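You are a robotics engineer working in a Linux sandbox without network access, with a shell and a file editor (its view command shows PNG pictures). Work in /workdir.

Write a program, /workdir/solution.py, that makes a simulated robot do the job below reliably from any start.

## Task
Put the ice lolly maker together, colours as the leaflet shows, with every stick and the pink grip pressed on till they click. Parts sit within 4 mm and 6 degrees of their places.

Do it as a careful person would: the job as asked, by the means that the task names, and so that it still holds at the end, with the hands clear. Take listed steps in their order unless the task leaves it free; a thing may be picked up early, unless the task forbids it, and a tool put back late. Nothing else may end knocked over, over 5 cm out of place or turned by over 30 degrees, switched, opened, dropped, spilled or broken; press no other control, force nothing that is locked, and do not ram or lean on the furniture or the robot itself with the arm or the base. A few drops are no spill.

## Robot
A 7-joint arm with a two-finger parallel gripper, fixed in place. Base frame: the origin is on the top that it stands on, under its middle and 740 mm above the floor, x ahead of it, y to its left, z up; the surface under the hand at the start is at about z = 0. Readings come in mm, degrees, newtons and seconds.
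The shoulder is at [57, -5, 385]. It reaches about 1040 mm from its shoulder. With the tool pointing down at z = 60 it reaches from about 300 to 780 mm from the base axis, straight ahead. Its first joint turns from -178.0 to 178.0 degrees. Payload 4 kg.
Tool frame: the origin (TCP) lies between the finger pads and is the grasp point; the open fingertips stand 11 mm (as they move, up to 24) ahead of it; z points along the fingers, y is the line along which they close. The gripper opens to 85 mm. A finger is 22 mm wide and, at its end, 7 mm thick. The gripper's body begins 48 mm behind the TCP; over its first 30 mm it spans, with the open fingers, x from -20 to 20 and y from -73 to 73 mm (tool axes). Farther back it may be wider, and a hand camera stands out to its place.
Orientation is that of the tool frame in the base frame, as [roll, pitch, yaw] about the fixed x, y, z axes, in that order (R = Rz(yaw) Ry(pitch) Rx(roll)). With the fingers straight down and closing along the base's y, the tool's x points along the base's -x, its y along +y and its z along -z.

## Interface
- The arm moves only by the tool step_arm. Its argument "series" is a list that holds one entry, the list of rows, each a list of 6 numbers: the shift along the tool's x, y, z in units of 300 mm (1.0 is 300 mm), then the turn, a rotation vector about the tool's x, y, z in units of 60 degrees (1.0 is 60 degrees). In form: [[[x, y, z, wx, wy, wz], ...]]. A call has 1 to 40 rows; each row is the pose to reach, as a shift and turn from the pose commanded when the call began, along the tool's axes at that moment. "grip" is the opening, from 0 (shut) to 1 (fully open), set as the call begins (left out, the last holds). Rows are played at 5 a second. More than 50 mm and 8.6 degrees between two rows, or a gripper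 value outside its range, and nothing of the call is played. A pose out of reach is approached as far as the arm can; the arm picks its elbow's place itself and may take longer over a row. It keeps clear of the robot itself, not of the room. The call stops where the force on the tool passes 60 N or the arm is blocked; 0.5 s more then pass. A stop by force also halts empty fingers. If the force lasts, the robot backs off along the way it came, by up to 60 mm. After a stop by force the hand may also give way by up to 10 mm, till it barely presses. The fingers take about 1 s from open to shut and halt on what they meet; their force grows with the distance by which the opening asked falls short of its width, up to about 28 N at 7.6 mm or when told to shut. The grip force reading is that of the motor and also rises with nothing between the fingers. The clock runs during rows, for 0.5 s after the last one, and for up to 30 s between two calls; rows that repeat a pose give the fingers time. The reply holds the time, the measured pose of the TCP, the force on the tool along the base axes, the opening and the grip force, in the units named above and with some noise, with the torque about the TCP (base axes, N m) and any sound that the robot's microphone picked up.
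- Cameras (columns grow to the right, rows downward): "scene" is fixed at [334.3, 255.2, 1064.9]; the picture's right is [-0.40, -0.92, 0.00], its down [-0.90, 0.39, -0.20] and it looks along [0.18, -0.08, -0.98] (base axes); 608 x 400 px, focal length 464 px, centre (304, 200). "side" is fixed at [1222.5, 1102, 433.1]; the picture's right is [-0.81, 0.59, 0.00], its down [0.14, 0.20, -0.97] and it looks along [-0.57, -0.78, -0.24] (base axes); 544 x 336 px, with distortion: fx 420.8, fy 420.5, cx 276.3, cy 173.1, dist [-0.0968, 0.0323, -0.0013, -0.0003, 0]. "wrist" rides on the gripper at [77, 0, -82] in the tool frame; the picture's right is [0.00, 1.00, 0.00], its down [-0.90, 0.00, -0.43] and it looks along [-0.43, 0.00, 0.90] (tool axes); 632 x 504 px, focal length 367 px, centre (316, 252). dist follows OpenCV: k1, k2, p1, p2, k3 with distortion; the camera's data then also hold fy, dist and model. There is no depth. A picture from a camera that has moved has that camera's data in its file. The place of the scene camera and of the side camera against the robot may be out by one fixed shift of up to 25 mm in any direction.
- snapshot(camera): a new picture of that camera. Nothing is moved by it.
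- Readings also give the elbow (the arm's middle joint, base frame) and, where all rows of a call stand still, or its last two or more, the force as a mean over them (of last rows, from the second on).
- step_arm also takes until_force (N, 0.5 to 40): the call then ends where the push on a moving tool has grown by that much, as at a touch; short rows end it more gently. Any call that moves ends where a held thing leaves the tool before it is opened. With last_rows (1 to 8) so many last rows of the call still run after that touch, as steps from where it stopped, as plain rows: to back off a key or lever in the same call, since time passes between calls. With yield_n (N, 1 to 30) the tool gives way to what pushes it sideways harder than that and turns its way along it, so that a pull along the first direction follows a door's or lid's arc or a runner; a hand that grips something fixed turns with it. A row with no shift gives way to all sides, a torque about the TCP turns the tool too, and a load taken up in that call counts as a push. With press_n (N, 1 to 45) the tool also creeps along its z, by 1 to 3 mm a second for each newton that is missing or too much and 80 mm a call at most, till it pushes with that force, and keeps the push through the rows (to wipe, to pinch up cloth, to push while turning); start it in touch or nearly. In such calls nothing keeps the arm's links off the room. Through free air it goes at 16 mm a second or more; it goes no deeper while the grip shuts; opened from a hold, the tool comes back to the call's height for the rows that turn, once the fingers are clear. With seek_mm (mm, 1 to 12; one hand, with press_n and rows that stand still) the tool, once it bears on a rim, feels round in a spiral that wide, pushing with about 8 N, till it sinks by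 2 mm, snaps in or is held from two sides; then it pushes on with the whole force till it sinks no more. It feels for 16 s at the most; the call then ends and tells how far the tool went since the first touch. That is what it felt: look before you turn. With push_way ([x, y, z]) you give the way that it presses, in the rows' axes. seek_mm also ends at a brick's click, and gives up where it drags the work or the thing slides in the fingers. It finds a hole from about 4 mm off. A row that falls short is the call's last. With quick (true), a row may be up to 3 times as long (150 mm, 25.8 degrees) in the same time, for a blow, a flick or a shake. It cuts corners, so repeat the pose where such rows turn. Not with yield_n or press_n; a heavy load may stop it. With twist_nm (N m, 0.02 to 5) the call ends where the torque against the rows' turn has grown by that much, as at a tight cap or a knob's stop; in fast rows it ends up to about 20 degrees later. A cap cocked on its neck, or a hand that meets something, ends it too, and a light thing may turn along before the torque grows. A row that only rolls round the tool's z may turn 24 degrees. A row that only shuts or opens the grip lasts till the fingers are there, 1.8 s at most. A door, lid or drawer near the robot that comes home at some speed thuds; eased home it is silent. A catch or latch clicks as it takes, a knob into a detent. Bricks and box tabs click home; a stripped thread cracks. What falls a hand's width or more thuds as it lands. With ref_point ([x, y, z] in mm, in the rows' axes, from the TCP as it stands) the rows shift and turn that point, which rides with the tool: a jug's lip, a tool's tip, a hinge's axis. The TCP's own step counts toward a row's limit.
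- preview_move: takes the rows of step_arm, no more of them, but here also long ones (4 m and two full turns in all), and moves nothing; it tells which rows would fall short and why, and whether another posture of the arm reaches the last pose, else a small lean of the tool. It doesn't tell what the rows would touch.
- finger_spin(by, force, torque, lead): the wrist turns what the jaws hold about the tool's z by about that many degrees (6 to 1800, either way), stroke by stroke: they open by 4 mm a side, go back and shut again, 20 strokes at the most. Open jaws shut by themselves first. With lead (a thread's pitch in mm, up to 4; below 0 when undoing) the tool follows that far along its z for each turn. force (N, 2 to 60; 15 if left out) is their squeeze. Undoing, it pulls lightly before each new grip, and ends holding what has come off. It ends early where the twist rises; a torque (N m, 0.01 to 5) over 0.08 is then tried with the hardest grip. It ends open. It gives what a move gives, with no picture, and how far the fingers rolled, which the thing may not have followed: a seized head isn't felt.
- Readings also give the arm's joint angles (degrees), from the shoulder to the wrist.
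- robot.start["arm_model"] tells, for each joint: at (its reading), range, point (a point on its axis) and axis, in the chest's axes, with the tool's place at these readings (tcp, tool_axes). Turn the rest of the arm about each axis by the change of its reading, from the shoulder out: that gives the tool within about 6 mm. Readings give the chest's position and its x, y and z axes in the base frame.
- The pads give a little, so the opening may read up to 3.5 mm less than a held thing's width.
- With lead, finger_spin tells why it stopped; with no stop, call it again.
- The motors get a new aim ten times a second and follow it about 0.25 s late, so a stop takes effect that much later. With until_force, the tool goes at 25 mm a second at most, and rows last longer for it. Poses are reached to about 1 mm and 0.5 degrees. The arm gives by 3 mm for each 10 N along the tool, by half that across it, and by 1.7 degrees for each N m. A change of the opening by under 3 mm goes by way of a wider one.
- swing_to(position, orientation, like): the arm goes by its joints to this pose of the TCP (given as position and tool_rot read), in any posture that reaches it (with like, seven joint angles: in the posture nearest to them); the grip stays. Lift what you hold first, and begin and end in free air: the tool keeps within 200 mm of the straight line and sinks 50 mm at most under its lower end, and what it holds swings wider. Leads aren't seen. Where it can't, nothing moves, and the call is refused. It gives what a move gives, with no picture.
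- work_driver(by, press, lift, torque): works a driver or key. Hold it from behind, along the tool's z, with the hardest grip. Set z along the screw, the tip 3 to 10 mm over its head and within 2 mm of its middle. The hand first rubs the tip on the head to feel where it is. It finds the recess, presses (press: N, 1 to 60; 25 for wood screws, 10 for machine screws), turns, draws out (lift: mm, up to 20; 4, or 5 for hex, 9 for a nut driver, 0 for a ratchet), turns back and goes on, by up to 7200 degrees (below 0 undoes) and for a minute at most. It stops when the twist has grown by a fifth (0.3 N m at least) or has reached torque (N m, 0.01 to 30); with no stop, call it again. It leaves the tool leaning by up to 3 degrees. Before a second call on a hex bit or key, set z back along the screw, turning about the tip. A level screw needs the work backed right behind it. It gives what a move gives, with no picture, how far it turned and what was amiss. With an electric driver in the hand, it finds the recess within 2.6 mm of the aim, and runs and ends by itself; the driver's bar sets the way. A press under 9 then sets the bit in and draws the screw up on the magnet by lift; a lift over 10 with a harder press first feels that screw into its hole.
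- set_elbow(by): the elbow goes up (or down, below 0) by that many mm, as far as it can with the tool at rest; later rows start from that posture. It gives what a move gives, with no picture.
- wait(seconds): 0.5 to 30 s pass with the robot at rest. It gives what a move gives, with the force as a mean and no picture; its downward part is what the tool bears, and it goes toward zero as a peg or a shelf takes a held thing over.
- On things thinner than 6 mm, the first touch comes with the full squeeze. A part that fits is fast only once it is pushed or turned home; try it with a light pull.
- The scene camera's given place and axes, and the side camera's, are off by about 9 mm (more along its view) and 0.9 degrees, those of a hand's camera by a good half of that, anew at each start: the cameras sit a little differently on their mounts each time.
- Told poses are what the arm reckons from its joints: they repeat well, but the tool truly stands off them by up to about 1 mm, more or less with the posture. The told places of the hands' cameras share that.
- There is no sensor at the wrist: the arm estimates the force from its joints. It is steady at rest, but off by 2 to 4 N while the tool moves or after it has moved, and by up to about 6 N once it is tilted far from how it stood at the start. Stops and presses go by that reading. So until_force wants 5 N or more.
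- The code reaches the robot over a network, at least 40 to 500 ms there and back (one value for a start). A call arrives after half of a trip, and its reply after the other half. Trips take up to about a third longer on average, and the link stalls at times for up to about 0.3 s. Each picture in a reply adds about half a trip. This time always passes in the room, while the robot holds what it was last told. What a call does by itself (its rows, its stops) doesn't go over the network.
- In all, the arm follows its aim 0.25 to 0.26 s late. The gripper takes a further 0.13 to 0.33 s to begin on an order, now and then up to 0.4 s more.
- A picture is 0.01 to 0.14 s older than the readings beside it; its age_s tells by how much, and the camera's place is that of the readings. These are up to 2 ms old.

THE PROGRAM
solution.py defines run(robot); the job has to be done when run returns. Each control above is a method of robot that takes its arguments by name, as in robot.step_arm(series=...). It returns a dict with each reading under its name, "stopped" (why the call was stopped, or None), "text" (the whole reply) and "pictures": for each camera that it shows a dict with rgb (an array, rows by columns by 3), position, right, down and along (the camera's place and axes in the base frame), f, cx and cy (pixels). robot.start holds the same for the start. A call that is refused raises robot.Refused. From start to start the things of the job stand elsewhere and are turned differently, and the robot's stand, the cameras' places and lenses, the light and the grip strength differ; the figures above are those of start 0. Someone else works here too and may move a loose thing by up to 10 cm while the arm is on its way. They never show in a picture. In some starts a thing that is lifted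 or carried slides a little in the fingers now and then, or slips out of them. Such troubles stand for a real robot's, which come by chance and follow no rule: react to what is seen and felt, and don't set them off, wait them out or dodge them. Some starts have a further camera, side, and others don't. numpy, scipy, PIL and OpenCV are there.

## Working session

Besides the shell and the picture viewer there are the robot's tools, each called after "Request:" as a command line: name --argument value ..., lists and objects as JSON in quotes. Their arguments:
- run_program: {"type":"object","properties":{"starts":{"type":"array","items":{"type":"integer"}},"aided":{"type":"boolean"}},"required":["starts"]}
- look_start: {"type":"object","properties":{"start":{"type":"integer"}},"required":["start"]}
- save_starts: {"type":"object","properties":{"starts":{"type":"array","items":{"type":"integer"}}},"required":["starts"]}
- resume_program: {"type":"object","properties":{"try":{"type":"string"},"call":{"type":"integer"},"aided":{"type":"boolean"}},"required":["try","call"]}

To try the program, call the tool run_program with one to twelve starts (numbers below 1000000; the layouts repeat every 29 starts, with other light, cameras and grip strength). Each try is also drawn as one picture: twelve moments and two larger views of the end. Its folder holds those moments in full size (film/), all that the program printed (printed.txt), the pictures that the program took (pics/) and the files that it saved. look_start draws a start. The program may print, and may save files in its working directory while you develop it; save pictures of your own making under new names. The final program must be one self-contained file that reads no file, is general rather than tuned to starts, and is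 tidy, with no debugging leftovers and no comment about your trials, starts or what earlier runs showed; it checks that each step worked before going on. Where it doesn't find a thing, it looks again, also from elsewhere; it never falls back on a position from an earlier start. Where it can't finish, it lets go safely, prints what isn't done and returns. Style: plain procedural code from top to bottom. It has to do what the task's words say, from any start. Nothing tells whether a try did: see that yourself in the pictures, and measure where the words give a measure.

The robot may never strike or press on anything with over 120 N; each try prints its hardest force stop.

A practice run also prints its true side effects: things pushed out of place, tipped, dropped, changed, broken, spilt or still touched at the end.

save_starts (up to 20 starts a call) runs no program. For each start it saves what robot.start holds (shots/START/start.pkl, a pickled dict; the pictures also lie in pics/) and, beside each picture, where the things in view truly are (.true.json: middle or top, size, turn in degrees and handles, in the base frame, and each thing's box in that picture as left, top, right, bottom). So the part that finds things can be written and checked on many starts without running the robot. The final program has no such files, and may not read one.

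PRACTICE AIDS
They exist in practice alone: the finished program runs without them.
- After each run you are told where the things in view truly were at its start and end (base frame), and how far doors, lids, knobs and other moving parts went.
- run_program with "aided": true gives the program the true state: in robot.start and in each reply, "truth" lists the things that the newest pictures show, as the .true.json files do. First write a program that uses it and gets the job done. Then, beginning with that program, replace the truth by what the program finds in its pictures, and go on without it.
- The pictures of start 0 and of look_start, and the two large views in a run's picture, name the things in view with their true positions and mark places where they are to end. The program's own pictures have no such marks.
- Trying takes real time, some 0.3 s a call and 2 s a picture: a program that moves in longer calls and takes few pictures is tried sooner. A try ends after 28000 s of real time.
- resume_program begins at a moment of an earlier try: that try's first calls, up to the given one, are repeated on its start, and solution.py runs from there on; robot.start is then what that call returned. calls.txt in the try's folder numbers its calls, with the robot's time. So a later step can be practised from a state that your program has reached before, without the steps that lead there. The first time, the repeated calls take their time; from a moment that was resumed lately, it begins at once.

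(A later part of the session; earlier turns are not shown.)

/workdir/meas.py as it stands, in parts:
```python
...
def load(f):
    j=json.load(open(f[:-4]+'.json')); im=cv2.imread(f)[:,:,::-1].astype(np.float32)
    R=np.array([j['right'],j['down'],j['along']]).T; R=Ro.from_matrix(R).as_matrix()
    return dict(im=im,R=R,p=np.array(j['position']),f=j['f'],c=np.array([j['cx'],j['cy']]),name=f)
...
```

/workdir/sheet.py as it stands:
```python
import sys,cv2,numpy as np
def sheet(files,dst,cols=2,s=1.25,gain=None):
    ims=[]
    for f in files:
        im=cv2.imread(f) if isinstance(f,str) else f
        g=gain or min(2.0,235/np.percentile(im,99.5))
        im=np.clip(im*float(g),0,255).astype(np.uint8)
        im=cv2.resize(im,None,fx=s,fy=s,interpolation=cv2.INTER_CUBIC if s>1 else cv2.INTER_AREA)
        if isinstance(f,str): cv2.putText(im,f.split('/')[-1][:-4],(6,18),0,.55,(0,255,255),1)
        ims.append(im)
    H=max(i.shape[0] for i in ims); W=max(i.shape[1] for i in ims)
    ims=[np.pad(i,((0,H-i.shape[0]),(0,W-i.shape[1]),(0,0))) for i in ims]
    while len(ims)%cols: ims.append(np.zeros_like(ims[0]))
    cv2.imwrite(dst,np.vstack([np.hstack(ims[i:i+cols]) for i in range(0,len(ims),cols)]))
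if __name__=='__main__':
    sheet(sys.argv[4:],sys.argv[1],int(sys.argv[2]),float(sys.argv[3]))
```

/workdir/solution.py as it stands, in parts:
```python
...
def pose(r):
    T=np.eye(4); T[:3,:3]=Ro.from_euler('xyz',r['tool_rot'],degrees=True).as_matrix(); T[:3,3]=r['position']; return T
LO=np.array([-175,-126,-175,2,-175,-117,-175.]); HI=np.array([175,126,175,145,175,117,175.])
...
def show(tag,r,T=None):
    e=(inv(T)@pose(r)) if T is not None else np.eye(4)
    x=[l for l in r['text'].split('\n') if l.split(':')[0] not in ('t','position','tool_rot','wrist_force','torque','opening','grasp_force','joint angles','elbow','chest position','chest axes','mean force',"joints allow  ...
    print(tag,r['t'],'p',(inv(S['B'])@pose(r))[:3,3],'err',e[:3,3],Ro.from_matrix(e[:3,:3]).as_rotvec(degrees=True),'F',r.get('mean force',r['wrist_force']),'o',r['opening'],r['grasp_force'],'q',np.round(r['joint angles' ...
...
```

View /workdir/v/a.png

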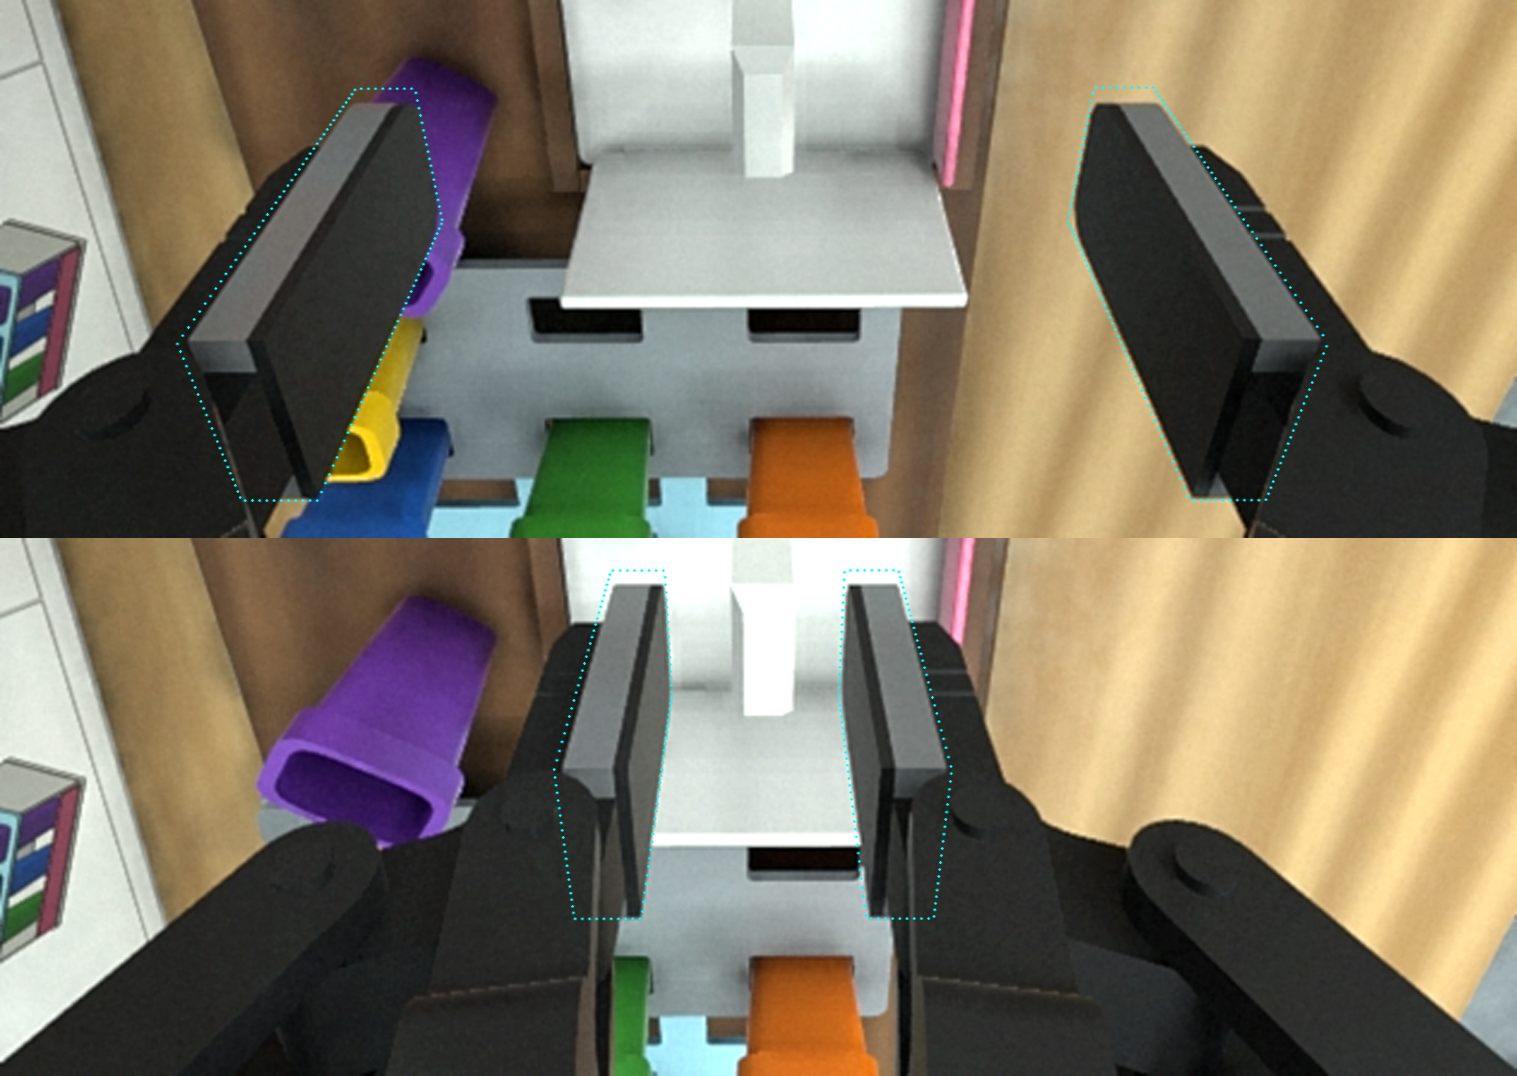

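```bash
cd /workdir
mkdir -p src; cat > src/p1_models.py <<'E'
"""Puts the ice lolly maker together in the order and the colours of its leaflet.

Lengths are in mm and angles in degrees. Poses are 4 x 4 matrices in the robot's base frame.
"""
import cv2
import numpy as np
from scipy.spatial.transform import Rotation

inv = np.linalg.inv
norm = np.linalg.norm
UP = np.array([0.0, 0.0, 1.0])


# ---------------------------------------------------------------- poses

def frame(position=(0, 0, 0), turn=(0, 0, 0)):
    """The pose (or poses) with this position and rotation vector."""
    position, turn = np.broadcast_arrays(np.asarray(position, float), np.asarray(turn, float))
    pose = np.zeros(position.shape[:-1] + (4, 4))
    turns = Rotation.from_rotvec(turn.reshape(-1, 3).copy(), degrees=True).as_matrix()
    pose[..., :3, :3] = turns.reshape(position.shape + (3,))
    pose[..., :3, 3] = position
    pose[..., 3, 3] = 1
    return pose


def about(axis, angles):
    return frame(turn=np.multiply.outer(np.asarray(angles, float), np.eye(3)["xyz".index(axis)]))


def twist(pose):
    """The shift and the rotation vector of a pose."""
    return np.r_[pose[:3, 3], Rotation.from_matrix(pose[:3, :3]).as_rotvec(degrees=True)]


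def apply(pose, points):
    return np.asarray(points) @ np.swapaxes(pose[..., :3, :3], -1, -2) + pose[..., None, :3, 3]


def spot(pose, point):
    return pose[..., :3, :3] @ np.asarray(point, float) + pose[..., :3, 3]


def shifted(pose, by):
    pose = pose.copy()
    pose[..., :3, 3] += by
    return pose


def unit(vectors):
    return vectors / np.maximum(norm(vectors, axis=-1, keepdims=True), 1e-9)


def tilt(pose):
    return np.degrees(np.arccos(np.clip(pose[..., 2, 2], -1, 1)))


def grid(*axes):
    return np.stack(np.meshgrid(*axes, indexing="ij"), -1).reshape(-1, len(axes)).astype(float)


# ---------------------------------------------------------------- shapes

def rounded(length, width, radius, z, x=0, y=0):
    """An anticlockwise rectangle with round corners."""
    angles = np.radians(np.add.outer([0, 90, 180, 270], [0, 30, 60, 90])).ravel()
    corners = np.repeat([[1, 1], [-1, 1], [-1, -1], [1, -1]], 4, 0) * [length / 2 - radius, width / 2 - radius]
    ring = corners + radius * np.c_[np.cos(angles), np.sin(angles)] + [x, y]
    return np.c_[ring, np.full(16, z)]


def oval(length, width, z):
    """The anticlockwise superellipse that the moulds and the caps have as their section."""
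    angles = np.radians(np.arange(0, 360, 15))
    ring = np.c_[np.cos(angles), np.sin(angles)]
    ring /= norm(ring, 5, axis=1, keepdims=True)
    return np.c_[ring * [length / 2, width / 2], np.full(len(ring), z)]


def pillow(length, width, low, high, radius, x=0):
    """A block with rounded edges."""
    rings = []
    for angle in np.radians([0, 40, 80]):
        inset, rise = radius * (1 - np.cos(angle)), radius * (1 - np.sin(angle))
        for z in (low + rise, high - rise):
            rings.append(rounded(length - 2 * inset, width - 2 * inset, radius - inset, z, x))
    return np.vstack(rings)


def plate(length, width, radius, z, hole, centres, x=0, y=0):
    """The rims of a plate with holes, each with the material on its left."""
    holes = [rounded(*hole, 2, z, x + dx, y + dy)[::-1] for dx, dy in centres]
    return [rounded(length, width, radius, z, x, y)] + holes


def block(x, y, z):
    """A box from its ranges: its pose and its half sizes."""
    ranges = np.array([x, y, z], float)
    return frame(ranges.mean(1)), np.ptp(ranges, axis=1) / 2


def slab(length, width, low, high, x=0, y=0):
    return block((x - length / 2, x + length / 2), (y - width / 2, y + width / 2), (low, high))


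def placed(pose, boxes):
    return [(pose @ middle, half) for middle, half in boxes]


def corners(box):
    return apply(box[0], grid((-1, 1), (-1, 1), (-1, 1)) * box[1])


def stack(section, length, width, heights, inset=0):
    """Points round a column whose length and width run between two values."""
    shares = np.linspace(0, 1, len(heights))
    rings = [section(np.interp(s, (0, 1), length) - inset, np.interp(s, (0, 1), width) - inset, z)
             for s, z in zip(shares, heights)]
    return np.vstack([ring[::3] for ring in rings])


DECK_HOLES = grid((-66, 0, 66), (-43, 43))
STICK_RACK, STICK_HOLES = (217.5, 10), grid((-42.5, 42.5), (-70, 0, 70))
MOULD_RACK, MOULD_HOLES = (-192.5, 10), grid((-32.5, 32.5), (-80, 0, 80))
BOARD_TOP = 20

# solids: convex pieces that make the outline; rims: edges of flat tops; creases: edges within the outline;
# boxes: what has to be kept clear of; skin: points on the surface; core: a point well inside the outline.
SHAPES = {
    "deck": dict(
        solids=[], rims=plate(214.4, 132.4, 8.4, 4, (45.3, 25.5), DECK_HOLES),
        creases=[rounded(40, 22.2, 3, 26), rounded(30.5, 12.7, 1, 26)],
        boxes=[slab(214, 132, 0, 4), slab(40, 22, 4, 26)],
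        skin=np.vstack([grid(np.linspace(-102, 102, 9), (-62, -22, 0, 22, 62), [2]),
                        grid((-100, -33, 33, 100), (-43, 43), [2]), grid((-18, 18), (-9, 9), [25])]),
        core=(0, 0, 4)),
    "mould": dict(
        solids=[np.vstack([oval(50.1, 27.7, 68), oval(50.1, 27.7, 80)]),
                np.vstack([oval(36, 19.7, 0), oval(44.4, 24.3, 68)])],
        rims=[], creases=[oval(41.2, 22.6, 80)],
        boxes=[slab(50, 28, 68, 80), slab(44, 24, 34, 68), slab(40, 22, 0, 34)],
        skin=np.vstack([stack(oval, (36, 43), (19.7, 23.5), (1, 20, 38, 56)),
                        stack(oval, (50, 50), (28, 28), (68, 79))]),
        core=(0, 0, 55)),
    "stick": dict(
        solids=[np.vstack([oval(52, 28.5, 0), oval(52, 28.5, 4)]), pillow(24.3, 12, 0, 42.2, 4.6),
                np.vstack([oval(40.5, 21.8, 0), oval(38, 20.8, -6)]),
                np.vstack([grid((-6.2, 6.2), (-0.9, 0.9), (-6, -48.4)), grid((-3.1, 3.1), (-0.9, 0.9), [-55])])],
        rims=[], creases=[],
        boxes=[slab(52, 28.5, 0, 4), slab(24, 12, 4, 42), slab(40, 22, -6, 0), slab(12.5, 3, -55, -6)],
        skin=np.vstack([oval(52, 28.5, 2)[::2], grid((-10, 10), (-5, 5), (12, 26, 40)),
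                        grid((-5, 5), [0], (-12, -22, -32, -42)), [[0, 0, -54]]]),
        core=(0, 0, 3)),
    "grip": dict(
        solids=[pillow(72, 18.2, 40.2, 56, 4.9), np.vstack([rounded(40, 22, 2.4, 0), rounded(40, 22, 2.4, 41.4)])],
        rims=[], creases=[],
        boxes=[slab(72, 18, 40, 56), slab(40, 22, 0, 41)],
        skin=np.vstack([grid((-34, -17, 0, 17, 34), (-8, 8), (42, 54)), grid((-19, 0, 19), (-10, 10), (1, 14, 28))]),
        core=(0, 0, 34)),
    "stand": dict(
        solids=[pillow(5, 130, 4, 72, 1.5, -104.5), pillow(5, 130, 4, 72, 1.5, 104.5),
                np.vstack([grid((-15.1, 15.1), (-6.1, 6.1), (5, 118)), grid((-12, 12), (-3.5, 3.5), [124])])],
        rims=[], creases=[],
        boxes=[slab(216, 132, 0, 4), slab(6, 132, 4, 72, -104.5), slab(6, 132, 4, 72, 104.5),
               slab(204, 4, 4, 25, 0, -63.3), slab(30, 12, 4, 124)],
        core=(0, 0, 72)),
    "racks": dict(
        solids=[], creases=[],
        rims=(plate(156.2, 196.1, 5, 80, (41.2, 21.9), STICK_HOLES, *STICK_RACK)
              + plate(116.4, 230.2, 5, 50, (23.6, 41.3), MOULD_HOLES, *MOULD_RACK))),
}

# The drying board with its racks and the frame for the stand, and the bench round it, in the board's frame.
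STAND_ON_BOARD = frame((0, -55, BOARD_TOP))
BOARD = [slab(830, 280, -20, BOARD_TOP), slab(236, 152, BOARD_TOP, 26, 0, -55),
         slab(156, 196, 74, 80, *STICK_RACK), slab(156, 6, 20, 74, 217.5, -85), slab(156, 6, 20, 74, 217.5, 105),
         slab(116, 230, 44, 50, *MOULD_RACK), slab(116, 6, 20, 44, -192.5, -102), slab(116, 6, 20, 44, -192.5, 122)]
BENCH = [block((-2000, 2000), (-2000, 2000), (-200, 0)), block((-2000, 2000), (420, 900), (0, 2000)),
         block((-1200, -570), (-100, 900), (0, 2000))]
BENCH_X, BENCH_Y = (-560, 620), (-400, 330)
LEAFLET_FACE = frame((0, -96, 0), (60, 0, 0))
LEAFLET = placed(LEAFLET_FACE, [block((-213, 213), (-3, 308), (-20, 4))]) + [block((-213, 213), (-40, 100), (0, 70))]

# The robot's foot plate, riser, first link and pole, in the base frame.
ROBOT_FOOT = [block((-92, 121), (-131, 218), (68, 101))]
ROBOT_FOOT += [(about("z", a) @ frame((0, 0, 34)), np.array([122, 33, 34.0])) for a in range(0, 180, 30)]
ROBOT_FOOT += [(frame((60, 0, 270), (0, 0, a)), np.array([48, 21, 170.0])) for a in range(0, 180, 45)]
ROBOT_FOOT += [slab(80, 80, 100, 1500, -57, 174)]

# The leaflet: "from above" with the stand's pink strip in front, and the order of its steps.
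PLAN = {"red": (-66, 43), "orange": (0, 43), "yellow": (66, 43),
        "green": (-66, -43), "blue": (0, -43), "purple": (66, -43)}
STEPS = ["pale deck"] + [c + " mould" for c in PLAN] + [c + " stick" for c in PLAN] + ["pink grip"]


def colour_of(name):
    return name.split()[0]


def kind_of(name):
    return name.split()[1]


def shape_of(name):
    return SHAPES[kind_of(name)]


def seat_of(name):
    """The thing that a part sits on, and the part's place in that thing's frame."""
    if kind_of(name) == "mould":
        return "pale deck", frame((*PLAN[colour_of(name)], -64))
    if kind_of(name) == "stick":
        return colour_of(name) + " mould", frame((0, 0, 80))
    return "white stand", frame((0, 0, 72 if kind_of(name) == "deck" else 98))


def nearest_twin(pose, other):
    """Every part looks the same after half a turn: the one of its two poses that is nearer to the other."""
    return pose if pose[:3, 0] @ other[:3, 0] + pose[:3, 1] @ other[:3, 1] >= 0 else pose @ about("z", 180)


def apart(pose, other, point=(0, 0, 0)):
    """The distance and the angle between two poses of a part."""
    turn = twist(inv(other) @ nearest_twin(pose, other))[3:]
    return norm(spot(pose, point) - spot(other, point)), norm(turn)


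# ---------------------------------------------------------------- the hand

FULL_OPENING = 85
PAD_WIDTH, PAD_LENGTH = 22, 37.5


def fingertip(opening):
    """How far the fingertips stand ahead of the TCP: the fingers swing on links of 57.5 mm."""
    return np.sqrt(57.5 ** 2 - (np.asarray(opening) / 2 - 5.5) ** 2) - 32.8


def finger_joints(opening):
    """y and z of one finger's pad corner, its two knuckles, its elbow and the root of its inner link."""
    pad = np.array([opening / 2, fingertip(opening)])
    swing = np.arcsin(37 / 57.5) - np.arcsin((opening / 2 - 5.5) / 57.5) - 0.12
    elbow = [30.6 + 31.7 * np.cos(swing), -83.5 + 31.7 * np.sin(swing)]
    return pad, pad + [7.5, -44.5], pad + [25.5, -51], np.array(elbow), np.array([13.2, -77.5])


def finger_solids(opening):
    """Convex pieces that cover the fingers in the hand camera's picture, in the tool frame."""
    pad, inner, outer, elbow, root = finger_joints(opening)
    disc = 7.5 * np.c_[np.cos(np.arange(8) * np.pi / 4), np.sin(np.arange(8) * np.pi / 4)]
    sections = [(11, pad + grid((0, 7.5), (0, -PAD_LENGTH))),
                (7.5, pad + [[7, -2], [11, -5], [15, -42], [7, -42]]),
                (20, np.vstack([inner + disc, root + disc])),
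                (14, np.vstack([inner + disc, outer + disc])),
                (14, np.vstack([outer + disc, elbow + disc]))]
    return [np.array([[x, side * y, z] for x in (-half, half) for y, z in section])
            for side in (-1, 1) for half, section in sections]


def hand_balls(opening):
    """Balls (x, y, z, radius) that fill the hand, in the tool frame; the pads' come first."""
    pad, inner, outer, elbow, root = finger_joints(opening)
    pads = [[x, pad[0] + 3.75, pad[1] - z, 3.75] for x in (-7.3, -2.4, 2.4, 7.3) for z in (3.7, 9, 15, 21, 27, 34)]
    pads += [[x, pad[0] + y, pad[1] - 1, 1] for x in (-10, -5, 0, 5, 10) for y in (1, 6.5)]
    links = [[x, pad[0] + 7 + z / 10, pad[1] - z, 4] for x in (-3.5, 3.5) for z in (8, 16, 24, 32)]
    for start, end, across, count in ((inner, root, (-13, 0, 13), 4), (inner, outer, (-7, 7), 3),
                                      (outer, elbow, (-7, 7), 4), (elbow, root, (0,), 3)):
        links += [[x, y, z, 7] for x in across for y, z in np.linspace(start, end, count)]
    body = [[0, y, -70, 20] for y in (-18, 0, 18)] + [[0, 0, z, 39] for z in (-105, -130, -160, -190, -220)]
    body += [[83, 0, -95, 21], [55, 0, -112, 12], [-45, -8, -92, 17], [-45, 8, -92, 17], [-45, 0, -106, 19]]
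    body += [[64, y, -149, 19] for y in (-30, -10, 10, 30)]
    mirror = [1, -1, 1, 1]
    return np.vstack([pads, np.multiply(pads, mirror), links, np.multiply(links, mirror), body])


def clearance(points, radii, boxes, limit=40):
    """For each set of balls, the least distance to the boxes, up to the limit."""
    points = np.asarray(points, np.float32)
    radii = np.broadcast_to(np.asarray(radii, np.float32), points.shape[:-1]).ravel()
    flat = points.reshape(-1, 3)
    least = np.full(len(flat), limit, np.float32)
    if len(flat):
        reach = limit + radii.max()
        columns = np.ascontiguousarray(flat.T)
        for middle, half in boxes:
            extent = abs(middle[:3, :3]) @ half + reach
            near = np.flatnonzero(abs(columns[0] - middle[0, 3]) < extent[0])
            for axis in (2, 1):
                near = near[abs(columns[axis, near] - middle[axis, 3]) < extent[axis]]
            over = abs(middle[:3, :3].T @ (columns[:, near] - middle[:3, 3:])) - half[:, None]
            gap = norm(np.maximum(over, 0), axis=0) + np.minimum(over.max(0), 0) - radii[near]
            least[near] = np.minimum(least[near], gap)
    return least.reshape(points.shape[:-1]).min(-1, initial=limit)


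def hidden(points, eye, boxes):
    """Which of the points a box hides from the eye."""
    if not boxes or not len(points):
        return np.zeros(len(points), bool)
    poses, halves = np.array([b[0] for b in boxes]), np.array([b[1] for b in boxes])[:, None] - 0.8
    start = (points - poses[:, None, :3, 3]) @ poses[:, :3, :3]
    way = (eye - points) @ poses[:, :3, :3] + 1e-9
    first, second = (-halves - start) / way, (halves - start) / way
    enter, leave = np.minimum(first, second).max(2), np.maximum(first, second).min(2)
    return (np.maximum(enter, 0) < np.minimum(leave, 1)).any(0)
E
cat > src/p2_vision.py <<'E'


# ---------------------------------------------------------------- pictures

LABELS = ["other", "red", "orange", "yellow", "green", "blue", "purple", "pink", "pale",
          "grey", "white", "walnut", "oak", "hand"]
LABEL = {name: number for number, name in enumerate(LABELS)}
PART_LABELS = np.array([0 < number <= LABEL["pale"] for number in range(len(LABELS))])


def label_colours(rgb):
    """The colour class of each pixel of a white-balanced picture."""
    hsv = cv2.cvtColor(cv2.GaussianBlur(rgb, (0, 0), 0.7), cv2.COLOR_RGB2HSV)
    hue, saturation, value = (hsv[..., 0] + 45) % 360 - 45, hsv[..., 1], hsv[..., 2]
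    chroma = saturation * value
    oak = (hue > 31) & (hue < 48) & (saturation > 0.25) & (value > 40)
    light = np.percentile(value[oak], 70) if oak.mean() > 0.03 else 0.75 * np.percentile(value, 97)

    def hues(low, high, least):
        return (hue >= low) & (hue < high) & (saturation > least) & (chroma > 9)

    classes = {
        "walnut": hues(5, 40, 0.2) & (value < 0.75 * light),
        "oak": oak & (value > 0.6 * light),
        "grey": (saturation < 0.2) & (value > 0.35 * light),
        "white": (saturation < 0.09) & (value > 0.85 * light),
        "pale": hues(175, 206, 0.21) & (value > 0.4 * light),
        "pink": hues(-40, -7, 0.25),
        "red": hues(-7, 11, 0.52) | hues(-7, 7, 0.36),
        "orange": hues(11, 33, 0.72) | hues(11, 30, 0.6) & (chroma > 0.42 * light)
        | hues(11, 28, 0.33) & (value > 0.95 * light),
        "yellow": hues(39, 64, 0.68) | hues(43, 64, 0.52),
        "green": hues(85, 145, 0.3),
        "blue": hues(207, 238, 0.42),
        "purple": hues(246, 300, 0.25)}
    labels = np.zeros(rgb.shape[:2], np.uint8)
    for name, mask in classes.items():
        if PART_LABELS[LABEL[name]]:
            mask = cv2.morphologyEx(mask.astype(np.uint8), cv2.MORPH_OPEN, np.ones((3, 3), np.uint8)) > 0
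        labels[mask] = LABEL[name]
    return labels


def told_camera(picture):
    pose = frame(picture["position"])
    axes = np.array([picture["right"], picture["down"], picture["along"]]).T
    pose[:3, :3] = Rotation.from_matrix(axes).as_matrix()
    return pose


def make_view(picture, gains=(1, 1, 1), mount_error=np.eye(4)):
    rgb = picture["rgb"].astype(np.float32) * np.asarray(gains, np.float32)
    told = told_camera(picture)
    return dict(picture=picture, rgb=rgb, labels=label_colours(rgb), told=told, camera=told @ mount_error,
                focal=picture["f"], centre=np.array([picture["cx"], picture["cy"]]) - 0.5)


def project(view, points):
    """The pixels and the depths of points."""
    local = (points - view["camera"][:3, 3]) @ view["camera"][:3, :3]
    depth = np.maximum(local[..., 2], 1)
    return local[..., :2] * (view["focal"] / depth)[..., None] + view["centre"], depth


def unproject(view, pixels, z):
    """The points at height z that the pixels show."""
    rays = np.c_[(pixels - view["centre"]) / view["focal"], np.ones(len(pixels))] @ view["camera"][:3, :3].T
    eye = view["camera"][:3, 3]
    return eye + rays * ((z - eye[2]) / np.minimum(rays[:, 2], -0.02))[..., None]


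def lookup(image, pixels, outside=0):
    column, row = np.rint(pixels[..., 0]).astype(int), np.rint(pixels[..., 1]).astype(int)
    within = (column >= 0) & (column < image.shape[1]) & (row >= 0) & (row < image.shape[0])
    return np.where(within, image[np.where(within, row, 0), np.where(within, column, 0)], outside)


def labels_at(view, pixels):
    """The classes of the pixels; what lies outside the picture counts as hidden by the hand."""
    return lookup(view["labels"], pixels, LABEL["hand"])


def paint(view, solids, grow=0):
    """The mask of the convex solids in the picture."""
    mask = np.zeros(view["labels"].shape, np.uint8)
    for solid in solids:
        pixels, depth = project(view, solid)
        if depth.max() > 20:
            cv2.fillConvexPoly(mask, cv2.convexHull(np.clip(pixels, -3e4, 3e4).round().astype(np.int32)), 1)
    return (cv2.dilate(mask, np.ones((2 * grow + 1,) * 2, np.uint8)) if grow else mask) > 0


def cover_fingers(view, tool, opening):
    view["labels"][paint(view, [apply(tool, solid) for solid in finger_solids(opening)], 3)] = LABEL["hand"]


# ---------------------------------------------------------------- fitting outlines

def along_ring(view, ring, spacing):
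    """Evenly spaced points of a closed line, with its direction there and their pixels."""
    following = np.roll(ring, -1, 0)
    lengths = norm(project(view, following)[0] - project(view, ring)[0], axis=1) + 1e-9
    ends = np.cumsum(lengths)
    marks = np.arange(spacing / 2, min(ends[-1], 4000), spacing)
    side = np.searchsorted(ends, marks)
    ways = following[side] - ring[side]
    points = following[side] - ways * ((ends[side] - marks) / lengths[side])[:, None]
    return points, unit(ways)


def picture_normals(view, points, ways):
    """The pixels of points on a line and the line's normals there, to its right as the camera sees it."""
    pixels = project(view, points)[0]
    tangents = unit(project(view, points + 0.1 * ways)[0] - pixels)
    return pixels, np.c_[-tangents[:, 1], tangents[:, 0]]


def outline(view, shape, pose, blockers, spacing=4, creases=False):
    """Visible points of a shape's edges: place, pixel, outward normal and whether on a crease."""
    eye = view["camera"][:3, 3]
    hulls, found = [], []
    for solid in shape["solids"]:
        solid = apply(pose, solid)
        pixels, depth = project(view, solid)
        if depth.min() > 15:
            order = cv2.convexHull(pixels.astype(np.float32), clockwise=True, returnPoints=False).ravel()
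            hulls.append((solid[order], pixels[order]))
    for number, (ring, _) in enumerate(hulls):
        points, ways = along_ring(view, ring, spacing)
        pixels, normals = picture_normals(view, points, ways)
        free = np.ones(len(points), bool)
        for _, hull in hulls[:number] + hulls[number + 1:]:
            sides = np.roll(hull, -1, 0) - hull
            outward = np.c_[-sides[:, 1], sides[:, 0]]
            free &= ((pixels + 2 * normals) @ outward.T > (hull * outward).sum(1)).any(1)
        found.append(np.c_[points, pixels, normals, np.zeros(len(points))][free])
    if (eye - pose[:3, 3]) @ pose[:3, 2] > 0:
        own = placed(pose, shape.get("boxes", []))
        for crease, rings in ((False, shape["rims"]), (True, shape["creases"] if creases else [])):
            for ring in rings:
                points, ways = along_ring(view, apply(pose, ring), spacing)
                pixels, normals = picture_normals(view, points, ways)
                sight = unit(eye - points)
                wall_seen = (np.cross(ways, pose[:3, 2]) * sight).sum(1) > 0.03
                keep = (sight @ pose[:3, 2] > 0.25) & ~hidden(points, eye, own) & (creases | ~wall_seen)
                found.append(np.c_[points, pixels, normals, wall_seen | crease][keep])
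    edge = np.vstack(found + [np.zeros((0, 8))])
    for offset in (-3, 3):
        edge = edge[labels_at(view, edge[:, 3:5] + offset * edge[:, 5:7]) != LABEL["hand"]]
    edge = edge[~hidden(edge[:, :3], eye, blockers)]
    return edge[:, :3], edge[:, 3:5], edge[:, 5:7], edge[:, 7] > 0


def colour_border(view, pixels, normals, wanted, reach):
    """How far along each normal the wanted colours end, or NaN."""
    steps = np.arange(-np.ceil(reach) - 1, np.ceil(reach) + 2)
    labels = labels_at(view, pixels[:, None] + steps[:, None] * normals[:, None])
    inside = np.isin(labels, wanted)
    ends = inside[:, :-1] & ~inside[:, 1:] & (labels[:, 1:] != LABEL["hand"])
    middles = steps[:-1] + 0.5
    nearest = np.argmin(np.where(ends, abs(middles), np.inf), 1)
    return np.where(ends.any(1), middles[nearest], np.nan)


def sharpest_edge(view, pixels, normals, reach):
    """How far along each normal the picture changes most, or NaN."""
    steps = np.arange(-reach - 1, reach + 1.1, 0.5)
    where = (pixels[:, None] + steps[:, None] * normals[:, None]).astype(np.float32)
    sideways = (normals[:, None, ::-1] * [1, -1]).astype(np.float32)
    profile = sum(cv2.remap(view["rgb"], where + k * sideways, None, cv2.INTER_CUBIC,
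                            borderMode=cv2.BORDER_REPLICATE) for k in (-1, 0, 1)) / 3
    change = norm(profile[:, 2:] - profile[:, :-2], axis=2)
    before, here, after = change[:, :-2], change[:, 1:-1], change[:, 2:]
    steps = steps[2:-2]
    merit = np.where((here >= before) & (here > after) & (here > 5), here / (1 + (steps / reach) ** 2), 0)
    pick = np.arange(len(pixels)), merit.argmax(1)
    fine = 0.25 * (before[pick] - after[pick]) / (before[pick] - 2 * here[pick] + after[pick] - 1e-6)
    return np.where(merit[pick] > 0, steps[pick[1]] + fine, np.nan)


def edge_errors(view, shape, pose, blockers, wanted, reach):
    """Edge points, their distances from the edges seen (pixels) and how these change as the points move."""
    fine = reach <= 3
    points, pixels, normals, crease = outline(view, shape, pose, blockers, 3 if fine else 5, fine)
    if not len(points):
        return points, np.zeros(0), points
    errors = colour_border(view, pixels, normals, wanted, reach)
    if fine:
        start = np.where(crease | np.isnan(errors), 0, errors / 2)
        errors = start + sharpest_edge(view, pixels + start[:, None] * normals, normals, 2)
    depth = project(view, points)[1]
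    slopes = np.c_[normals * view["focal"], -(normals * (pixels - view["centre"])).sum(1)] / depth[:, None]
    seen = ~np.isnan(errors)
    return points[seen], errors[seen], slopes[seen] @ view["camera"][:3, :3].T


def twist_rows(points, slopes, pivot):
    """How the edge errors change with a shift and a turn of the points along the pivot's axes."""
    axes = pivot[:3, :3]
    return np.c_[slopes @ axes, np.radians(np.cross(points - pivot[:3, 3], slopes) @ axes)]


def robust_step(rows, errors, scale, drift, spread):
    """The change that best explains the errors, held back by a prior that has drifted so far."""
    prior = np.diag(1 / np.square(spread))
    step = np.zeros(len(spread))
    for _ in range(4):
        weights = 0.3 / (scale ** 2 + (errors - rows @ step) ** 2)
        step = np.linalg.solve(rows.T * weights @ rows + prior, rows.T * weights @ errors - prior @ drift)
    return step


def fit_pose(views, name, pose, blockers, reaches, spread=(20, 20, 20, 25, 25, 25), pivot=None):
    """Moves a thing's model onto its edges in the views; spread is the prior along the pivot's axes."""
    shape, wanted = shape_of(name), [LABEL[colour_of(name)]]
    pivot = pose @ frame(shape["core"]) if pivot is None else pivot
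    moved = np.eye(4)
    for reach in reaches:
        now = pivot @ moved @ inv(pivot) @ pose
        parts = [edge_errors(view, shape, now, blockers, wanted, reach) for view in views]
        points, errors, slopes = (np.concatenate(column) for column in zip(*parts))
        step = robust_step(twist_rows(points, slopes, pivot @ moved), errors, max(0.5, reach / 4),
                           twist(moved), spread)
        moved = moved @ frame(step[:3], step[3:])
    return pivot @ moved @ inv(pivot) @ pose


def agreement(views, name, pose, blockers, twin_solids=()):
    """The length of a part's outline that the views bear out, and the length that they speak against."""
    own = LABEL[colour_of(name)]
    good = bad = 0
    for view in views:
        points, pixels, normals, _ = outline(view, shape_of(name), pose, blockers)
        if not len(points):
            continue
        lengths = 4 * project(view, points)[1] / view["focal"]
        match = ~np.isnan(colour_border(view, pixels, normals, [own], 1))
        inner = labels_at(view, pixels - 2 * normals)
        excused = PART_LABELS[inner] & (inner != own)
        if len(twin_solids):
            excused |= (inner == own) & lookup(paint(view, twin_solids, 2), pixels + 2 * normals, False)
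        good += lengths[match].sum()
        bad += lengths[~match & ~excused].sum()
    return good, bad
E
cat > build.sh <<'E'
#!/bin/sh
cd /workdir; cat src/p1_models.py src/p2_vision.py src/p3_motion.py src/p4_look.py src/p5_plan.py src/p6_task.py > solution.py 2>/dev/null
for f in "$@"; do cat $f >> solution.py; done
E
chmod +x build.sh; ./build.sh; cat > dv.py <<'E'
"offline helpers for the solution"
import sys,json,glob,importlib,pickle; sys.path.insert(0,'/workdir')
from solution import *
import solution as S
from sheet import sheet
np.set_printoptions(suppress=True,precision=2,linewidth=200)
def pic(f):
    j=json.load(open(f[:-4]+'.json')); j={k:np.array(v) if isinstance(v,list) else v for k,v in j.items()}; j['rgb']=cv2.imread(f)[:,:,::-1].copy(); return j
PAL=np.array([(0,0,0),(0,0,255),(0,140,255),(0,255,255),(0,200,0),(255,60,0),(200,0,140),(200,130,255),(255,230,130),(120,120,120),(255,255,255),(20,45,80),(90,150,170),(60,60,0)],np.uint8)
def labim(v): return PAL[v['labels']]
def bgr(v,g=1.5): return np.ascontiguousarray(np.clip(v['rgb'][:,:,::-1]*g,0,255).astype(np.uint8))
def draw(v,items,s=1.25,box=None,g=1.5,blockers=()):
    im=bgr(v,g); x0,y0,x1,y1=box or (0,0,im.shape[1],im.shape[0])
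    im=cv2.resize(im[y0:y1,x0:x1],None,fx=s,fy=s,interpolation=cv2.INTER_CUBIC)
    for sh,T in items:
        P,px,n,cr=outline(v,sh,T,list(blockers),3,True)
        for q in px: cv2.circle(im,(int((q[0]+.5-x0)*s*16-8),int((q[1]+.5-y0)*s*16-8)),10,(255,255,0),-1,cv2.LINE_AA,4)
    return im
a=np.radians(25.5); MOUNT=frame((77,0.3,-81.6)); MOUNT[:3,:3]=np.array([[0,1,0],[-np.cos(a),0,-np.sin(a)],[-np.sin(a),0,np.cos(a)]]).T
E
python3 - <<'E'
from dv import *
HE=frame((.8,.05,1.45),(0,-.12,.11)); out=[]
for f,o in (('runs/004_start0/pics/012_wrist.png',25),('runs/005_start0/pics/092_wrist.png',50),('runs/003_start0/pics/031_wrist.png',85)):
    v=make_view(pic(f),(1,1,1),HE); T=v['told']@inv(MOUNT); cover_fingers(v,T,o)
    im=bgr(v,2); m=v['labels']==13; e=m^(cv2.erode(m.astype(np.uint8),np.ones((3,3)))>0); im[e]=(0,255,0)
    out+=[im,labim(v)]
sheet(out[0::2]+out[1::2],'v/a.png',3,.84,1)
v=make_view(pic('runs/003_start0/pics/031_wrist.png'),(1,1,1),HE); B=frame((527,117,0),(0,0,-135))
T=B@frame((25.3,74.4,35.6),(0,0,-151.5))@about('x',102.9)
print(agreement([v],'red stick',T,[])); import time; t=time.time()
T2=fit_pose([v],'red stick',T@frame((3,2,-4),(5,8,3)),[],(12,8,5,3,2,2)); print(twist(inv(T)@T2),time.time()-t)
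E
```

```text
(np.float64(223.9787574804132), np.float64(30.396573533199824))
[ 0.08  1.45 -0.17 -0.51  0.03 -0.06] 0.010184764862060547
```

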